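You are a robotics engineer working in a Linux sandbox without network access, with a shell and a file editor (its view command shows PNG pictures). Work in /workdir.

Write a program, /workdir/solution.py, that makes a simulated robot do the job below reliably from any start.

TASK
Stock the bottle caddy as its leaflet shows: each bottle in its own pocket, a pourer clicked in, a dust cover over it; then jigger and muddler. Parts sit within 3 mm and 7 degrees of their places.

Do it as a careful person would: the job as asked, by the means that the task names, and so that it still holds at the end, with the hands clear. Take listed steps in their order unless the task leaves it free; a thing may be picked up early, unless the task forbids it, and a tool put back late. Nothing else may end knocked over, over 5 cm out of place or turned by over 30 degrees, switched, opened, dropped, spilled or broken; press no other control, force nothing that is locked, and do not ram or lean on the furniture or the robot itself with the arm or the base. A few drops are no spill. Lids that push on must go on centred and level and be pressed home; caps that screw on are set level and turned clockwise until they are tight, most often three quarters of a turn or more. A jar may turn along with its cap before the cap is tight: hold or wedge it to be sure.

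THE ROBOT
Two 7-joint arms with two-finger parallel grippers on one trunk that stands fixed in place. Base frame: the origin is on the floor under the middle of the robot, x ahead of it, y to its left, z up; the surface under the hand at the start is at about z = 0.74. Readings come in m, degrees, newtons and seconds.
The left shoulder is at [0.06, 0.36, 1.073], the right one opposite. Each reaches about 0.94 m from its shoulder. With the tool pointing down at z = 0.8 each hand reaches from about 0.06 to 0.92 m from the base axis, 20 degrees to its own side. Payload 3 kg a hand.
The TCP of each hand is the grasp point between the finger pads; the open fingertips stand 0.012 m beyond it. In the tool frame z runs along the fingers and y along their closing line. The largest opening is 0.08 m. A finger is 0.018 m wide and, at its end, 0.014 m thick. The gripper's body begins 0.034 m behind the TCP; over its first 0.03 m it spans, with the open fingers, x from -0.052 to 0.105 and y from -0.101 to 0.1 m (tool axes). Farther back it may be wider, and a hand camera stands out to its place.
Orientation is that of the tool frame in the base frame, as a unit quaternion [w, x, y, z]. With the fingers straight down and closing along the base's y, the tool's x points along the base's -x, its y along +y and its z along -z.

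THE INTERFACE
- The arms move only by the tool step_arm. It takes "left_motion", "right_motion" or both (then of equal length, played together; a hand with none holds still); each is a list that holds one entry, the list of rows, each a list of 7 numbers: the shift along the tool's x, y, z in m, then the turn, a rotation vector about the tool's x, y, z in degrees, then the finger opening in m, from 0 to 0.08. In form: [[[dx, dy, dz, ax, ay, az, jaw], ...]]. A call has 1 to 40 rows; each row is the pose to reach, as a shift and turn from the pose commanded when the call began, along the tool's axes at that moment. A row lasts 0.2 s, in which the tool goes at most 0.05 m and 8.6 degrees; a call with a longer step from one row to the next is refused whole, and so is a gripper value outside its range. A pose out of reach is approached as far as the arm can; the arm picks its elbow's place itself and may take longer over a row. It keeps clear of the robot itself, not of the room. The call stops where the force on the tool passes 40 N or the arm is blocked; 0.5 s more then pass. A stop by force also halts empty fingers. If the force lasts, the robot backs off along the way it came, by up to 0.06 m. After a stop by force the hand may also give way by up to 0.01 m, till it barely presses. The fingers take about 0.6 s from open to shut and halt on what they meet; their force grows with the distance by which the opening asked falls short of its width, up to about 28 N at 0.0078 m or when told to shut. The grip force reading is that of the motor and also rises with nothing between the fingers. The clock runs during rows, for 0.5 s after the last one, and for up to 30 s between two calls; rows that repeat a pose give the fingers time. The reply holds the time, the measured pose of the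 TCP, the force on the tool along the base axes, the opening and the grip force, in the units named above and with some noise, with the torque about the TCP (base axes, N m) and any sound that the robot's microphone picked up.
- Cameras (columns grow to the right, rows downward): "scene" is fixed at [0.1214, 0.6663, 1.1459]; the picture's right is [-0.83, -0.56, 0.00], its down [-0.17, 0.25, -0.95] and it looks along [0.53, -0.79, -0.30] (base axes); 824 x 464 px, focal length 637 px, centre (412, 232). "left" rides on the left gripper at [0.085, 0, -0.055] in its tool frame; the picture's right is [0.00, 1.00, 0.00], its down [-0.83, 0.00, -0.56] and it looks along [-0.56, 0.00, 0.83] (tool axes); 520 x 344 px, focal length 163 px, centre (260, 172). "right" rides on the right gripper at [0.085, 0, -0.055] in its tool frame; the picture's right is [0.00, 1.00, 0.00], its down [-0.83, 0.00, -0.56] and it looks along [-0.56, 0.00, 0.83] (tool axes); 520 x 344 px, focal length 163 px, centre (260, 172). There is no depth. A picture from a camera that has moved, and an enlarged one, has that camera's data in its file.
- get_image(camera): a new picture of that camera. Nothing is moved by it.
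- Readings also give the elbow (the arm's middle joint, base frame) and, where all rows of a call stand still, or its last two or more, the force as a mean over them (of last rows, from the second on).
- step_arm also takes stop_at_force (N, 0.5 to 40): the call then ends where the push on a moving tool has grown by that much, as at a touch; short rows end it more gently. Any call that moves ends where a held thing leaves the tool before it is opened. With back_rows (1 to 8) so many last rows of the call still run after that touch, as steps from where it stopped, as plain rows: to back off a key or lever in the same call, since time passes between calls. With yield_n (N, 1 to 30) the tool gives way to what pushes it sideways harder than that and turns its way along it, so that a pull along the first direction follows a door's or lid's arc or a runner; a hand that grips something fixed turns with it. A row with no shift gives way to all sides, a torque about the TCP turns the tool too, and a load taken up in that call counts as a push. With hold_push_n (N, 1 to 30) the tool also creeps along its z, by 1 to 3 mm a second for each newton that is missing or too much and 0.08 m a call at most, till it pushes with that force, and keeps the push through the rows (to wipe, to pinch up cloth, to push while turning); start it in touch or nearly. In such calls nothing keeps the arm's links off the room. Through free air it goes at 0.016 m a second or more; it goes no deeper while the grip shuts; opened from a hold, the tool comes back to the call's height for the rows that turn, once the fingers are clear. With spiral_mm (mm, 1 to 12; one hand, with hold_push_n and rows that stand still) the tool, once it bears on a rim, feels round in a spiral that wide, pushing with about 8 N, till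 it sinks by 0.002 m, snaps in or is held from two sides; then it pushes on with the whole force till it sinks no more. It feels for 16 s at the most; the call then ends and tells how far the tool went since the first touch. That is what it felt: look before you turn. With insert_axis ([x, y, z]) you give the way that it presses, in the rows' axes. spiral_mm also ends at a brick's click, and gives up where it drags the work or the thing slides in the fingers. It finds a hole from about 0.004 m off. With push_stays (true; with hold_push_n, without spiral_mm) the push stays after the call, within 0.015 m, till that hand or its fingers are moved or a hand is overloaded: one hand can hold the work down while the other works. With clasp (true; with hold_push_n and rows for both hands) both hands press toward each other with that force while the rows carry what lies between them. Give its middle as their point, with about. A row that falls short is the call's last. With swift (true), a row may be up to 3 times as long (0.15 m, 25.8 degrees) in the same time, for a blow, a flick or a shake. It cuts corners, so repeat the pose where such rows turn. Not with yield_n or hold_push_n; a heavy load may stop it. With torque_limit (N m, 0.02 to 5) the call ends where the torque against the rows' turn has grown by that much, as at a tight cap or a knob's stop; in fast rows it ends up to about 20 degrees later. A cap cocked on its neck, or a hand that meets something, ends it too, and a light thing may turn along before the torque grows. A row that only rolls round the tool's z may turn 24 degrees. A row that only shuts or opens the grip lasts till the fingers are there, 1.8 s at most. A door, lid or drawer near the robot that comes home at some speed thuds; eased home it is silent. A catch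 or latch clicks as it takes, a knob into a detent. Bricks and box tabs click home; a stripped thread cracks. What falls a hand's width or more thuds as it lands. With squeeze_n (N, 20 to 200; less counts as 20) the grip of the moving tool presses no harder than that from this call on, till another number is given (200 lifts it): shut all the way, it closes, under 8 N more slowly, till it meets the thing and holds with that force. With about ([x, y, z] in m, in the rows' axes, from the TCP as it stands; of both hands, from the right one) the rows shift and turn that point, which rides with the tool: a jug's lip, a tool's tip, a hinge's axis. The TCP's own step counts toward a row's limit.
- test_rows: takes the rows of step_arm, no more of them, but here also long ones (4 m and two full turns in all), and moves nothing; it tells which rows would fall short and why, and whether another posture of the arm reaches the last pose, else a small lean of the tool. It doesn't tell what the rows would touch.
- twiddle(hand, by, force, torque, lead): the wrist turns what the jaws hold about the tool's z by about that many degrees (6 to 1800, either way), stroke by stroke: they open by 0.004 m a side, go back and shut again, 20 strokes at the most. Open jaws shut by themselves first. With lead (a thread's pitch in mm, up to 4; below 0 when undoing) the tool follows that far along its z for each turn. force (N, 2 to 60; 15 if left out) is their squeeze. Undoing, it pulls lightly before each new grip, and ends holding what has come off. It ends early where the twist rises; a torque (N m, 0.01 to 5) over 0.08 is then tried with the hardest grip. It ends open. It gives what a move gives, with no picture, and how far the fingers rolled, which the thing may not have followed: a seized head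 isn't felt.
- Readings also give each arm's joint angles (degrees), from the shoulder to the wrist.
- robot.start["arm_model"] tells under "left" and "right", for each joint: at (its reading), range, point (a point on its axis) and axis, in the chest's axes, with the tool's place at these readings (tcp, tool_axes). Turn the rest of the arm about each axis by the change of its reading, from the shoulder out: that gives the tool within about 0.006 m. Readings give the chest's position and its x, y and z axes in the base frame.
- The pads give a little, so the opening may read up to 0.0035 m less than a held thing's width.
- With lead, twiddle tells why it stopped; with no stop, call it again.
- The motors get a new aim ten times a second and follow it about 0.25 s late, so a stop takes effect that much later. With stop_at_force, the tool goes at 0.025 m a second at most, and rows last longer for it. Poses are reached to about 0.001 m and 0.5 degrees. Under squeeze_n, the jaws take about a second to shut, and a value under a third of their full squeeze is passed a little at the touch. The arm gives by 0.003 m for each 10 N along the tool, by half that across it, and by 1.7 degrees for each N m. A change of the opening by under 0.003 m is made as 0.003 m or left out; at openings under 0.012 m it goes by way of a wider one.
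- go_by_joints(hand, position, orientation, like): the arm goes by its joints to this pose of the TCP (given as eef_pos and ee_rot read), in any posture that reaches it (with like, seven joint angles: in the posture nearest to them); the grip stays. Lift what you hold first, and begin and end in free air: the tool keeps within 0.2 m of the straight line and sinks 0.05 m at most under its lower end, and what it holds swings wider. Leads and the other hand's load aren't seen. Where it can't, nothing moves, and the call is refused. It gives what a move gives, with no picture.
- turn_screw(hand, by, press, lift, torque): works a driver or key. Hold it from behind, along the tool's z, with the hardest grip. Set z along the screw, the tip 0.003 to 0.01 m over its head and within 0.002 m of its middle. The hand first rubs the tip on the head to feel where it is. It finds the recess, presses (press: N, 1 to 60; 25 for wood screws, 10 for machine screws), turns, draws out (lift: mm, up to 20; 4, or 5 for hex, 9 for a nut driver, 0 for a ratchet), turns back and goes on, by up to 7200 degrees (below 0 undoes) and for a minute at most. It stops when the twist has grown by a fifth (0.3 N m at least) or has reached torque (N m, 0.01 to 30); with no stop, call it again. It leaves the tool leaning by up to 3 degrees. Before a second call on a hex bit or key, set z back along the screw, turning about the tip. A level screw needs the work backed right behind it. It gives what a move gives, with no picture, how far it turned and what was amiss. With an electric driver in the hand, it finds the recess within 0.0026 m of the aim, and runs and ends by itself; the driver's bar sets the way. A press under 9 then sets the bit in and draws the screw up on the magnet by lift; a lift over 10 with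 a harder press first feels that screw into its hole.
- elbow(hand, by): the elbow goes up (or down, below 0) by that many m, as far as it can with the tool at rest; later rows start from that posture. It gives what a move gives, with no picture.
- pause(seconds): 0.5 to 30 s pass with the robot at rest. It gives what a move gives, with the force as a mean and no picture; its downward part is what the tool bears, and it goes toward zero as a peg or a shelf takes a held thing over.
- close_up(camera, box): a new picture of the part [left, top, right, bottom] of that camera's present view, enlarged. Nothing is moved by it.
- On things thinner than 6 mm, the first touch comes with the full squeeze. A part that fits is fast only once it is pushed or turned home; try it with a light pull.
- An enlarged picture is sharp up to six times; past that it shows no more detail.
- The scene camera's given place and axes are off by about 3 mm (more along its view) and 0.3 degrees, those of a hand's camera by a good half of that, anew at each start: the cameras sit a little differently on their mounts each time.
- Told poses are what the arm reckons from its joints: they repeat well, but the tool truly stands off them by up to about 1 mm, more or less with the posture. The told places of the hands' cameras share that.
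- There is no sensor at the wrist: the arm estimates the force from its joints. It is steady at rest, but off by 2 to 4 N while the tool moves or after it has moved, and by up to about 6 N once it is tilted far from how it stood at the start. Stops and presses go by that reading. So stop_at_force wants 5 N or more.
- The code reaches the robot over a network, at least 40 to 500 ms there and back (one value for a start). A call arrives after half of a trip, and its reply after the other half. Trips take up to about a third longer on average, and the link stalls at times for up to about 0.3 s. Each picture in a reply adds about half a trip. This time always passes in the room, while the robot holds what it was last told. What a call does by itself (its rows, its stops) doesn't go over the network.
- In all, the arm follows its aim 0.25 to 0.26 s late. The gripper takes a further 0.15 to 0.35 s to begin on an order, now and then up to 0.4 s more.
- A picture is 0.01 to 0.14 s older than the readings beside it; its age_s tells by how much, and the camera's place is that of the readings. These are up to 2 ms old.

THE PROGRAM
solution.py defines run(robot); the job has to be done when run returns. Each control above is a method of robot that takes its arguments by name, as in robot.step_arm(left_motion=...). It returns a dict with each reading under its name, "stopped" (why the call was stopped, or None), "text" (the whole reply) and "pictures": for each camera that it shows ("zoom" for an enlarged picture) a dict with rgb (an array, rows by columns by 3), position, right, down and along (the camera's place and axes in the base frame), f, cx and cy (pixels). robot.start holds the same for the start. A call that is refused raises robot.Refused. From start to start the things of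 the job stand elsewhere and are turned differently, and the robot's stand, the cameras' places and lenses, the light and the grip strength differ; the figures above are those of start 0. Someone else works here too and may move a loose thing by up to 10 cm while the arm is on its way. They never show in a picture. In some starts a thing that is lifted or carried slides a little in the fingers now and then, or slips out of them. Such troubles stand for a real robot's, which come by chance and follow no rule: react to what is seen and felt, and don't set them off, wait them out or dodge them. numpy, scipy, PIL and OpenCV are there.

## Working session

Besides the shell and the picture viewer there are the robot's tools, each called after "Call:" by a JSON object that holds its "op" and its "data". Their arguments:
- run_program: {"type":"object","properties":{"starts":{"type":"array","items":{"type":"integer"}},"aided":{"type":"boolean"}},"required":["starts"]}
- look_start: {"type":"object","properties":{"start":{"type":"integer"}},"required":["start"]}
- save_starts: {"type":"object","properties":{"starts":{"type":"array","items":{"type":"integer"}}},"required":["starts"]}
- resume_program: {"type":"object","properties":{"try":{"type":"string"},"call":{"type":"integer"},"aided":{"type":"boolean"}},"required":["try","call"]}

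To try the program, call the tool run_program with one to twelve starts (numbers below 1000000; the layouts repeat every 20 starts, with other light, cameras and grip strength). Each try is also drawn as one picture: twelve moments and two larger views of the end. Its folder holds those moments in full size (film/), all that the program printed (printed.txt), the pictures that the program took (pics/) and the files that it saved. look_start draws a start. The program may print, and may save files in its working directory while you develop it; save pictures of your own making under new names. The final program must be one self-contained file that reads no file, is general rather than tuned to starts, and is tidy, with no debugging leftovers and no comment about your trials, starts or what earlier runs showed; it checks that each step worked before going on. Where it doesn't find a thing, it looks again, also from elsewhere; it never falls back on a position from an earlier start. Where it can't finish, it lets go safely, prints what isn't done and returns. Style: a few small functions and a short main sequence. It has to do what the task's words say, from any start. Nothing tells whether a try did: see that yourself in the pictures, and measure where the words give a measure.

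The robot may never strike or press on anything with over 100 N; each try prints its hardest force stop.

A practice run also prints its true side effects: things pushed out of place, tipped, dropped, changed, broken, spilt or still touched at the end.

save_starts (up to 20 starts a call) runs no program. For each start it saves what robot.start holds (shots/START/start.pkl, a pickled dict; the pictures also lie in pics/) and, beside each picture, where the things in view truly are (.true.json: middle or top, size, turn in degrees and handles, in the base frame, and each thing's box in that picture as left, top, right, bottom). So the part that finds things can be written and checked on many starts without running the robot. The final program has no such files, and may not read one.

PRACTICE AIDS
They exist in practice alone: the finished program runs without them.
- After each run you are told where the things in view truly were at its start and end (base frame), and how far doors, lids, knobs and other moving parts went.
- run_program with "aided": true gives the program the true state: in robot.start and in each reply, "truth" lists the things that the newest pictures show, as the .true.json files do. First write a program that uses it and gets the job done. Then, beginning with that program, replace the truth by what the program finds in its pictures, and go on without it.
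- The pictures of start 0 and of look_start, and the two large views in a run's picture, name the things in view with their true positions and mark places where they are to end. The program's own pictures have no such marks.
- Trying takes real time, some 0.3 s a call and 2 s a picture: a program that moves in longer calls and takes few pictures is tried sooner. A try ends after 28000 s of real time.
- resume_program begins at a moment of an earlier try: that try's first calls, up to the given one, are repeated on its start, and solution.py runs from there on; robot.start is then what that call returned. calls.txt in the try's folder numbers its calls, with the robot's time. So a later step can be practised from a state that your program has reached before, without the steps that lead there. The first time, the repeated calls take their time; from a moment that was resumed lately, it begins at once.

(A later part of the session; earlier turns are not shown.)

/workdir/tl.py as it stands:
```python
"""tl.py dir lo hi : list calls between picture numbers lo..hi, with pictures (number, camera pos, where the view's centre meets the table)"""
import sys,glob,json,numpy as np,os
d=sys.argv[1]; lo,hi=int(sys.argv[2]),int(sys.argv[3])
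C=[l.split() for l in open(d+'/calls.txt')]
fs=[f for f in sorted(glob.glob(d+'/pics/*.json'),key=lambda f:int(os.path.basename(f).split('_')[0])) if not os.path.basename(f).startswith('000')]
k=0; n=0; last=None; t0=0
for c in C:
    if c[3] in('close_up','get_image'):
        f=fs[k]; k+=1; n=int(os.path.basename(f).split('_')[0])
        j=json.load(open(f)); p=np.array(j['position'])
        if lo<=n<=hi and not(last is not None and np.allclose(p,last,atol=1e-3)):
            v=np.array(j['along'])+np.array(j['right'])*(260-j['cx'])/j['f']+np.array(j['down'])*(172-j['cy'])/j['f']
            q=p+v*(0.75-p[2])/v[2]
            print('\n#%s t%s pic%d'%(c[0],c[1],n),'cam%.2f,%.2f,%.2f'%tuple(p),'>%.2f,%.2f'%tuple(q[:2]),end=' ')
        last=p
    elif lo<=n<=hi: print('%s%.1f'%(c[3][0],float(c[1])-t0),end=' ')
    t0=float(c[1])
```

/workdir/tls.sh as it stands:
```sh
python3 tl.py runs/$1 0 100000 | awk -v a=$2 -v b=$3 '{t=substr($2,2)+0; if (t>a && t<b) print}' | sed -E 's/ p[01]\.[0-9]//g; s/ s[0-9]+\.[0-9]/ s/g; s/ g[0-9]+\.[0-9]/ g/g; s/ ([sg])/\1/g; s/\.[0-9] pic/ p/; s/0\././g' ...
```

Call:
{"op": "run_program", "data": {"starts": [414,415,416,417,418,419]}}

```text
start 414: the program ran to its end; ended at 3224 s after 1840 calls; force stops 0; side effects: bc pourer on the floor; picture: runs/052_start414/film.png
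truly, at the start (base frame, m): bottle caddy middle [0.492, -0.26, 0.765], turned -90.0 degrees; white rum bottle middle [0.504, 0.056, 0.82], turned -60.0 degrees; dust cover middle [0.325, -0.209, 0.77], turned 120.0 degrees; cacao liqueur bottle middle [0.365, -0.052, 0.82], turned -16.0 degrees; dust cover middle [0.363, -0.144, 0.77], turned -22.0 degrees; banana liqueur bottle middle [0.67, 0.02, 0.82], turned 101.0 degrees; dust cover middle [0.36, -0.366, 0.77], turned -50.0 degrees; blue curacao bottle middle [0.342, 0.096, 0.82], turned -162.0 degrees; dust cover middle [0.37, -0.269, 0.77], turned -95.0 degrees; brass jigger middle [0.45, -0.034, 0.777], turned 146.0 degrees; beech muddler middle [0.597, -0.554, 0.817], turned -88.0 degrees; pourer middle [0.552, -0.449, 0.753], turned -102.0 degrees; pourer middle [0.394, -0.62, 0.752], turned -112.0 degrees; pourer middle [0.657, -0.581, 0.752], turned 124.0 degrees; pourer middle [0.571, -0.645, 0.752], turned 38.0 degrees; cream charger middle [0.4, 0.18, 0.782], turned -90.0 degrees
truly, at the end (base frame, m): bottle caddy middle [0.492, -0.26, 0.765], turned -90.0 degrees; white rum bottle middle [0.53, -0.149, 0.836], turned -1.0 degrees; dust cover middle [0.325, -0.209, 0.77], turned 120.0 degrees; cacao liqueur bottle middle [0.531, -0.222, 0.836], turned -17.0 degrees; dust cover middle [0.363, -0.144, 0.77], turned -22.0 degrees; banana liqueur bottle middle [0.531, -0.297, 0.836], turned 115.0 degrees; dust cover middle [0.36, -0.366, 0.77], turned -50.0 degrees; blue curacao bottle middle [0.529, -0.371, 0.836], turned -83.0 degrees; dust cover middle [0.37, -0.269, 0.77], turned -95.0 degrees; brass jigger middle [0.45, -0.034, 0.777], turned 146.0 degrees; beech muddler middle [0.532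, 0.062, 0.808], turned -88.0 degrees; pourer middle [0.531, -0.222, 0.931], turned -89.0 degrees; pourer middle [0.53, -0.149, 0.931], turned -90.0 degrees; pourer middle [0.531, -0.297, 0.931], turned -90.0 degrees; red nozzle middle [0.34, 0.41, 0.751], turned -90.0 degrees; neck seal middle [0.34, 0.625, 0.745], turned -90.0 degrees
Stopped: no pourer is to be seen. Not done: pourer for the curacao, cover for the rum, cover for the cacao, cover for the banana, cover for the curacao, jigger, muddler.

start 415: the program ran to its end; ended at 1619 s after 815 calls; force stops 0; side effects: none; picture: runs/052_start415/film.png
truly, at the start (base frame, m): bottle caddy middle [0.551, -0.126, 0.765], turned -89.0 degrees; white rum bottle middle [0.664, 0.238, 0.82], turned 108.0 degrees; dust cover middle [0.349, 0.013, 0.77], turned 176.0 degrees; cacao liqueur bottle middle [0.365, 0.196, 0.82], turned 84.0 degrees; dust cover middle [0.399, -0.166, 0.77], turned -9.0 degrees; banana liqueur bottle middle [0.519, 0.192, 0.82], turned 160.0 degrees; dust cover middle [0.355, -0.266, 0.77], turned -42.0 degrees; blue curacao bottle middle [0.418, 0.081, 0.82], turned -124.0 degrees; dust cover middle [0.38, -0.419, 0.77], turned -125.0 degrees; brass jigger middle [0.413, -0.08, 0.777], turned -19.0 degrees; beech muddler middle [0.604, -0.365, 0.817], turned -93.0 degrees; pourer middle [0.654, -0.349, 0.752], turned 0.0 degrees; pourer middle [0.526, -0.385, 0.762], turned -109.0 degrees; pourer middle [0.676, -0.395, 0.752], turned 139.0 degrees; pourer middle [0.431, -0.244, 0.752], turned 53.0 degrees; pourer drying block middle [0.544, -0.363, 0.76], turned -93.0 degrees
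truly, at the end (base frame, m): bottle caddy middle [0.551, -0.126, 0.765], turned -89.0 degrees; white rum bottle middle [0.588, -0.015, 0.836], turned -10.0 degrees; dust cover middle [0.588, -0.015, 0.946], turned 131.0 degrees; cacao liqueur bottle middle [0.589, -0.089, 0.836], turned 84.0 degrees; dust cover middle [0.589, -0.089, 0.946], turned 81.0 degrees; banana liqueur bottle middle [0.59, -0.163, 0.836], turned -142.0 degrees; dust cover middle [0.591, -0.237, 0.946], turned 154.0 degrees; blue curacao bottle middle [0.591, -0.237, 0.836], turned -124.0 degrees; dust cover middle [0.59, -0.162, 0.946], turned -170.0 degrees; brass jigger middle [0.506, -0.053, 0.793], turned 163.0 degrees; beech muddler middle [0.506, -0.202, 0.824], turned -106.0 degrees; pourer middle [0.591, -0.237, 0.931], turned -89.0 degrees; pourer middle [0.59, -0.163, 0.931], turned -89.0 degrees; pourer middle [0.589, -0.089, 0.931], turned -90.0 degrees; pourer middle [0.588, -0.015, 0.931], turned -89.0 degrees; charger sleeve middle [0.4, 0.42, 0.77], turned -90.0 degrees

start 416: the program ran to its end; ended at 1901 s after 875 calls; force stops 0; side effects: none; picture: runs/052_start416/film.png
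truly, at the start (base frame, m): bottle caddy middle [0.642, -0.11, 0.765], turned -90.0 degrees; white rum bottle middle [0.557, 0.261, 0.82], turned -177.0 degrees; dust cover middle [0.51, -0.26, 0.77], turned 175.0 degrees; cacao liqueur bottle middle [0.464, -0.062, 0.82], turned 96.0 degrees; dust cover middle [0.563, -0.446, 0.77], turned 167.0 degrees; banana liqueur bottle middle [0.694, 0.117, 0.82], turned -85.0 degrees; dust cover middle [0.44, -0.167, 0.77], turned 139.0 degrees; blue curacao bottle middle [0.842, 0.171, 0.82], turned 112.0 degrees; dust cover middle [0.446, -0.266, 0.77], turned -89.0 degrees; brass jigger middle [0.517, 0.185, 0.777], turned 29.0 degrees; beech muddler middle [0.694, -0.35, 0.817], turned -95.0 degrees; pourer middle [0.519, -0.143, 0.752], turned 163.0 degrees; pourer middle [0.747, -0.373, 0.752], turned -52.0 degrees; pourer middle [0.463, -0.451, 0.752], turned 89.0 degrees; pourer middle [0.503, -0.35, 0.753], turned 133.0 degrees; pourer drying block middle [0.635, -0.345, 0.76], turned -95.0 degrees
truly, at the end (base frame, m): bottle caddy middle [0.642, -0.11, 0.765], turned -90.0 degrees; white rum bottle middle [0.681, 0.002, 0.836], turned 64.0 degrees; dust cover middle [0.681, -0.072, 0.946], turned -50.0 degrees; cacao liqueur bottle middle [0.68, -0.073, 0.836], turned 96.0 degrees; dust cover middle [0.681, 0.001, 0.946], turned -89.0 degrees; banana liqueur bottle middle [0.68, -0.148, 0.836], turned -70.0 degrees; dust cover middle [0.68, -0.147, 0.946], turned -131.0 degrees; blue curacao bottle middle [0.68, -0.222, 0.836], turned 112.0 degrees; dust cover middle [0.68, -0.222, 0.946], turned -149.0 degrees; brass jigger middle [0.597, -0.035, 0.793], turned 32.0 degrees; beech muddler middle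 [0.596, -0.184, 0.824], turned -125.0 degrees; pourer middle [0.681, 0.002, 0.931], turned -90.0 degrees; pourer middle [0.68, -0.073, 0.931], turned -91.0 degrees; pourer middle [0.68, -0.148, 0.931], turned -89.0 degrees; charger sleeve middle [0.5, 0.42, 0.77], turned -90.0 degrees; white nozzle middle [0.49, 0.495, 0.751], turned -90.0 degrees

start 417: the program ran to its end; ended at 2094 s after 1121 calls; force stops 0; side effects: none; picture: runs/052_start417/film.png
truly, at the start (base frame, m): bottle caddy middle [0.642, -0.11, 0.765], turned -90.0 degrees; white rum bottle middle [0.586, 0.21, 0.82], turned -69.0 degrees; dust cover middle [0.482, -0.128, 0.77], turned -4.0 degrees; cacao liqueur bottle middle [0.49, 0.075, 0.82], turned 27.0 degrees; dust cover middle [0.474, -0.367, 0.77], turned 114.0 degrees; banana liqueur bottle middle [0.698, 0.108, 0.82], turned -152.0 degrees; dust cover middle [0.513, -0.483, 0.77], turned 80.0 degrees; blue curacao bottle middle [0.613, 0.089, 0.82], turned -8.0 degrees; dust cover middle [0.453, -0.481, 0.77], turned 97.0 degrees; brass jigger middle [0.474, -0.23, 0.777], turned 155.0 degrees; beech muddler middle [0.697, -0.36, 0.817], turned -93.0 degrees; pourer middle [0.428, -0.134, 0.752], turned -10.0 degrees; pourer middle [0.622, -0.465, 0.752], turned 44.0 degrees; pourer middle [0.412, -0.262, 0.752], turned -27.0 degrees; pourer middle [0.577, -0.346, 0.762], turned 163.0 degrees; pourer drying block middle [0.637, -0.357, 0.76], turned -93.0 degrees
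truly, at the end (base frame, m): bottle caddy middle [0.642, -0.11, 0.765], turned -90.0 degrees; white rum bottle middle [0.68, 0.001, 0.836], turned 129.0 degrees; dust cover middle [0.681, 0.001, 0.946], turned 71.0 degrees; cacao liqueur bottle middle [0.681, -0.073, 0.836], turned 24.0 degrees; dust cover middle [0.616, -0.339, 0.773], turned 161.0 degrees; banana liqueur bottle middle [0.681, -0.147, 0.836], turned -62.0 degrees; dust cover middle [0.681, -0.073, 0.946], turned -159.0 degrees; blue curacao bottle middle [0.68, -0.221, 0.836], turned -10.0 degrees; dust cover middle [0.64, 0.153, 0.756], turned -90.0 degrees; brass jigger middle [0.597, -0.037, 0.793], turned -17.0 degrees; beech muddler middle [0.597, -0.183, 0.824], turned -93.0 degrees; pourer middle [0.68, -0.221, 0.931], turned -90.0 degrees; pourer middle [0.681, -0.147, 0.931], turned -89.0 degrees; charger sleeve middle [0.5, 0.42, 0.77], turned -90.0 degrees; white nozzle middle [0.49, 0.495, 0.751], turned -90.0 degrees; red nozzle middle [0.49, 0.56, 0.751], turned -90.0 degrees

start 418: the program ran to its end; ended at 1648 s after 756 calls; force stops 0; side effects: none; picture: runs/052_start418/film.png
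truly, at the start (base frame, m): bottle caddy middle [0.745, -0.135, 0.765], turned -87.0 degrees; white rum bottle middle [0.733, 0.124, 0.82], turned -24.0 degrees; dust cover middle [0.532, -0.295, 0.77], turned 7.0 degrees; cacao liqueur bottle middle [0.575, 0.16, 0.82], turned 155.0 degrees; dust cover middle [0.696, -0.482, 0.77], turned -163.0 degrees; banana liqueur bottle middle [0.588, -0.023, 0.82], turned -78.0 degrees; dust cover middle [0.528, -0.145, 0.77], turned -128.0 degrees; blue curacao bottle middle [0.682, 0.257, 0.82], turned 83.0 degrees; dust cover middle [0.577, -0.427, 0.77], turned 38.0 degrees; brass jigger middle [0.653, 0.112, 0.777], turned -121.0 degrees; beech muddler middle [0.795, -0.365, 0.817], turned -90.0 degrees; pourer middle [0.633, -0.469, 0.752], turned 97.0 degrees; pourer middle [0.847, -0.369, 0.752], turned 36.0 degrees; pourer middle [0.787, -0.437, 0.752], turned -146.0 degrees; pourer middle [0.607, -0.141, 0.752], turned -145.0 degrees; cream charger middle [0.61, 0.33, 0.782], turned -90.0 degrees
truly, at the end (base frame, m): bottle caddy middle [0.745, -0.135, 0.765], turned -87.0 degrees; white rum bottle middle [0.777, -0.022, 0.836], turned -79.0 degrees; dust cover middle [0.79, -0.244, 0.946], turned -143.0 degrees; cacao liqueur bottle middle [0.781, -0.096, 0.836], turned -138.0 degrees; dust cover middle [0.776, -0.022, 0.946], turned -43.0 degrees; banana liqueur bottle middle [0.785, -0.17, 0.836], turned -14.0 degrees; dust cover middle [0.781, -0.097, 0.946], turned -173.0 degrees; blue curacao bottle middle [0.79, -0.244, 0.836], turned 102.0 degrees; dust cover middle [0.785, -0.171, 0.946], turned 143.0 degrees; brass jigger middle [0.695, -0.065, 0.793], turned -115.0 degrees; beech muddler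 middle [0.704, -0.212, 0.824], turned -87.0 degrees; pourer middle [0.79, -0.244, 0.931], turned -86.0 degrees; pourer middle [0.785, -0.17, 0.931], turned -87.0 degrees; pourer middle [0.781, -0.096, 0.931], turned -84.0 degrees; pourer middle [0.777, -0.022, 0.931], turned -85.0 degrees

start 419: the program ran to its end; ended at 1546 s after 796 calls; force stops 0; side effects: none; picture: runs/052_start419/film.png
truly, at the start (base frame, m): bottle caddy middle [0.539, -0.077, 0.765], turned -89.0 degrees; white rum bottle middle [0.563, 0.236, 0.82], turned 29.0 degrees; dust cover middle [0.396, -0.199, 0.77], turned 47.0 degrees; cacao liqueur bottle middle [0.379, 0.137, 0.82], turned -7.0 degrees; dust cover middle [0.446, 0.13, 0.77], turned 16.0 degrees; banana liqueur bottle middle [0.582, 0.15, 0.82], turned -1.0 degrees; dust cover middle [0.718, -0.396, 0.77], turned 58.0 degrees; blue curacao bottle middle [0.408, -0.031, 0.82], turned -156.0 degrees; dust cover middle [0.331, -0.198, 0.77], turned 132.0 degrees; brass jigger middle [0.371, -0.135, 0.777], turned 89.0 degrees; beech muddler middle [0.566, -0.337, 0.817], turned -102.0 degrees; pourer middle [0.32, -0.328, 0.752], turned -62.0 degrees; pourer middle [0.575, -0.254, 0.752], turned 78.0 degrees; pourer middle [0.528, -0.442, 0.753], turned 78.0 degrees; pourer middle [0.413, -0.495, 0.752], turned -107.0 degrees; pourer drying block middle [0.507, -0.324, 0.76], turned -102.0 degrees
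truly, at the end (base frame, m): bottle caddy middle [0.539, -0.077, 0.765], turned -89.0 degrees; white rum bottle middle [0.577, 0.034, 0.836], turned -150.0 degrees; dust cover middle [0.578, -0.115, 0.946], turned -59.0 degrees; cacao liqueur bottle middle [0.578, -0.04, 0.836], turned -7.0 degrees; dust cover middle [0.578, 0.035, 0.946], turned 136.0 degrees; banana liqueur bottle middle [0.578, -0.114, 0.836], turned 30.0 degrees; dust cover middle [0.577, -0.041, 0.946], turned 28.0 degrees; blue curacao bottle middle [0.58, -0.187, 0.836], turned -157.0 degrees; dust cover middle [0.58, -0.187, 0.946], turned 132.0 degrees; brass jigger middle [0.494, -0.003, 0.793], turned -106.0 degrees; beech muddler middle [0.495, -0.152, 0.824], turned -101.0 degrees; pourer middle [0.577, 0.034, 0.931], turned -89.0 degrees; pourer middle [0.578, -0.04, 0.931], turned -89.0 degrees; charger sleeve middle [0.4, 0.42, 0.77], turned -90.0 degrees; white nozzle middle [0.39, 0.495, 0.751], turned -90.0 degrees; red nozzle middle [0.39, 0.56, 0.751], turned -90.0 degrees
```

```bash
cd /workdir; sh tls.sh 052_start417 0 2200 | tail -130
```

```text
p1.8gg 
#6 t9 p7 cam.37,.32,1.24 >.70,.32gg 
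#10 t15 p12 cam.35,-.23,1.26 >.69,-.24g 
#13 t23 p16 cam.42,-.37,1.09 >.45,-.41g 
#18 t28 p22 cam.56,-.29,1.09 >.72,-.42g 
#23 t33 p27 cam.41,-.15,1.12 >.46,-.44gg 
#30 t40 p36 cam.56,-.02,1.02 >.47,-.11ggg 
#37 t49 p44 cam.57,-.19,1.02 >.46,-.11gg 
#43 t55 p51 cam.67,-.21,1.03 >.54,-.32gggg 
#53 t67 p63 cam.41,.20,1.12 >.46,-.10g 
#71 t83 p84 cam.53,.09,1.02 >.49,-.05ggg 
#79 t92 p93 cam.51,-.05,1.03 >.49,.12gg 
#85 t127 p100 cam.36,-.18,1.02 >.42,-.14g 
#88 t131 p104 cam.36,-.07,.96 >.43,-.15sgggg 
#95 t153 p113 cam.40,.08,1.04 >.53,.08s 
#98 t158 p116 cam.40,.08,.98 >.55,.08ssssssgs 
#108 t180 p128 cam.59,-.07,1.03 >.86,-.07ssss 
#115 t191 p136 cam.60,-.07,1.00 >.74,-.07sgggg 
#122 t204 p145 cam.53,.15,1.04 >.61,.24s 
#125 t209 p148 cam.52,.15,.98 >.63,.25sssssgggs 
#136 t233 p161 cam.72,.07,1.03 >.59,-.16ssss 
#143 t244 p168 cam.72,.07,1.00 >.65,-.06sgggg 
#150 t257 p176 cam.53,.09,1.04 >.65,.09s 
#153 t262 p180 cam.53,.09,.98 >.67,.09sssssgs 
#162 t284 p190 cam.59,-.22,1.03 >.86,-.22ssss 
#169 t294 p198 cam.59,-.22,1.00 >.75,-.22ssgggg 
#177 t307 p207 cam.76,.14,1.06 >.67,.09s 
#180 t312 p210 cam.76,.14,1.00 >.66,.08sssssgggggs 
#193 t342 p225 cam.65,-.09,1.05 >.75,-.27ssss 
#200 t353 p232 cam.65,-.09,1.02 >.71,-.20ssggggs 
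#209 t372 p242 cam.48,-.14,.95 >.43,-.14s 
#212 t377 p245 cam.48,-.14,.89 >.42,-.14sssssssggs 
#224 t402 p258 cam.73,.08,.94 >.90,.40sssssg 
#287 t540 p327 cam.58,-.51,.94 >.62,-.47s 
#290 t545 p330 cam.58,-.51,.88 >.62,-.47ssssssggg 
#303 t570 p344 cam.37,.32,1.26 >.72,.32gg 
#307 t576 p348 cam.38,-.25,1.27 >.73,-.25g 
#334 t609 p376 cam.56,.19,1.12 >.63,.17g 
#338 t613 p380 cam.41,-.01,1.12 >.46,-.14sggggs 
#350 t661 p393 cam.49,-.32,.95 >.58,-.35s 
#353 t666 p396 cam.49,-.32,.89 >.58,-.35sssssssgggssss p4.7 
#369 t708 p413 cam.74,.15,.88 >.64,.15s 
#372 t713 p416 cam.74,.15,.94 >.64,.15sggggg 
#380 t728 p425 cam.59,.24,1.02 >.57,.06g 
#386 t733 p431 cam.71,.19,1.06 >.59,.08sgggs 
#396 t752 p441 cam.55,.19,.89 >.63,.19s 
#399 t757 p444 cam.55,.19,.83 >.62,.19sg 
#403 t764 p449 cam.54,.19,1.02 >.76,-.03g 
#409 t768 p455 cam.62,.11,1.07 >.58,.13sgggggs 
#421 t792 p467 cam.69,.12,.96 >.66,.14s 
#424 t797 p470 cam.69,.12,.90 >.66,.14sssssggs 
#434 t821 p481 cam.75,-.15,.96 >1.45,-.83sssssg 
#491 t952 p541 cam.43,-.21,.94 >.41,-.26s 
#494 t957 p544 cam.43,-.21,.88 >.41,-.26sssssssggggssss p4.8 
#511 t1003 p562 cam.69,.12,.88 >.65,.15s 
#514 t1008 p565 cam.69,.12,.94 >.65,.15sgggg 
#521 t1022 p572 cam.59,.24,1.01 >.57,.06g 
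#527 t1027 p578 cam.71,.19,1.06 >.59,.08sgs 
#535 t1039 p586 cam.73,.18,.89 >.68,.13s 
#538 t1044 p589 cam.73,.18,.83 >.68,.13sssssggs 
#548 t1066 p600 cam.65,-.15,1.08 >.80,-.15sssssgggg 
#611 t1197 p665 cam.58,-.49,.95 >.54,-.42s 
#614 t1202 p668 cam.58,-.49,.89 >.54,-.42ssssssggggssss p4.7 
#630 t1244 p685 cam.60,.21,.89 >.64,.15s 
#633 t1249 p688 cam.60,.21,.95 >.64,.15ssgggggs 
#643 t1272 p698 cam.73,.15,.87 >.66,.15s 
#646 t1277 p701 cam.73,.15,.81 >.67,.15sssssggs 
#656 t1299 p712 cam.67,-.22,1.08 >.71,-.22sssssgggg 
#721 t1421 p778 cam.54,-.19,.94 >.47,-.12s 
#724 t1426 p781 cam.54,-.19,.88 >.47,-.12sssssssg 
#741 t1455 p799 cam.75,.04,1.05 >.54,-.08ssggggs 
#750 t1472 p808 cam.43,-.29,.94 >.48,-.38s 
#753 t1477 p811 cam.43,-.29,.88 >.48,-.38sssssssggg 
#767 t1501 p825 cam.35,.34,1.24 >.69,.34gg 
#771 t1507 p829 cam.36,-.24,1.24 >.69,-.24g 
#774 t1516 p833 cam.43,-.36,1.09 >.46,-.41g 
#780 t1521 p839 cam.55,-.29,1.09 >.63,-.48g 
#794 t1535 p853 cam.42,.19,1.12 >.46,-.10g 
#812 t1559 p871 cam.41,-.43,1.02 >.48,-.36ggs 
#817 t1565 p876 cam.55,-.44,.96 >.46,-.36sgs 
#822 t1572 p881 cam.45,-.49,1.05 >.46,-.51sggs 
#828 t1580 p887 cam.33,-.49,1.05 >.47,-.51sg 
#832 t1588 p891 cam.58,-.41,.96 >.63,-.30g 
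#835 t1592 p894 cam.70,-.36,1.02 >.62,-.32ssggggss 
#845 t1619 p905 cam.40,-.40,.92 >.46,-.49s 
#848 t1625 p908 cam.40,-.40,.86 >.46,-.50ssssssssgggsg 
#865 t1660 p925 cam.35,.33,1.27 >.70,.33gg 
#869 t1667 p929 cam.35,-.25,1.26 >.70,-.26g 
#891 t1694 p952 cam.42,.19,1.12 >.46,-.09g 
#896 t1698 p957 cam.57,.18,1.12 >.72,-.15g 
#911 t1723 p972 cam.43,-.38,.96 >.46,-.50sgssgs 
#921 t1736 p982 cam.51,-.38,.97 >.59,-.46sgs 
#926 t1743 p987 cam.60,-.37,1.02 >.58,-.46ssgss 
#933 t1756 p994 cam.49,-.39,.91 >.51,-.49s 
#936 t1762 p997 cam.49,-.39,.85 >.51,-.50sssssssgg 
#947 t1782 p1009 cam.61,-.14,1.07 >1.08,.34ssss 
#954 t1793 p1016 cam.61,-.14,1.03 >.83,.08ssggss 
#962 t1810 p1024 cam.57,-.37,.92 >.59,-.46s 
#965 t1815 p1027 cam.57,-.37,.86 >.59,-.46ssssssggg 
#976 t1836 p1038 cam.62,-.15,1.14 >.82,-.15sssssgggsssss p4.7 
#993 t1878 p1056 cam.54,.15,.86 >.64,.15s 
#996 t1883 p1059 cam.54,.15,.92 >.64,.15sggg 
#1003 t1896 p1066 cam.38,.32,1.26 >.73,.32gg 
#1007 t1903 p1070 cam.35,-.23,1.25 >.69,-.23g 
#1010 t1912 p1073 cam.43,-.37,1.09 >.46,-.41g 
#1029 t1930 p1092 cam.43,.19,1.12 >.46,-.09g 
#1034 t1934 p1097 cam.56,.18,1.12 >.62,.18g 
#1039 t1938 p1102 cam.41,-.02,1.12 >.46,-.13gggg 
#1049 t1956 p1112 cam.57,-.19,1.13 >.80,-.11gg 
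#1053 t1962 p1116 cam.60,-.07,1.13 >.77,-.22g 
#1056 t1965 p1120 cam.60,-.15,1.13 >.78,-.30gg 
#1060 t1970 p1124 cam.57,-.26,1.13 >.80,-.18sggggs 
#1068 t1989 p1132 cam.57,-.26,.94 >.46,-.23s 
#1071 t1994 p1135 cam.57,-.26,.88 >.45,-.23sssssgggs 
#1082 t2020 p1146 cam.50,-.01,.90 >.72,-.07ssss 
#1089 t2029 p1153 cam.50,-.01,.90 >.64,-.05ssgggg 
#1097 t2044 p1161 cam.61,-.36,1.03 >.73,-.36s 
#1100 t2049 p1164 cam.61,-.36,.97 >.75,-.36sssssgs 
#1109 t2074 p1174 cam.51,-.18,1.00 >.77,-.18ssss 
#1116 t2085 p1181 cam.51,-.18,.97 >.66,-.18sgg 
```

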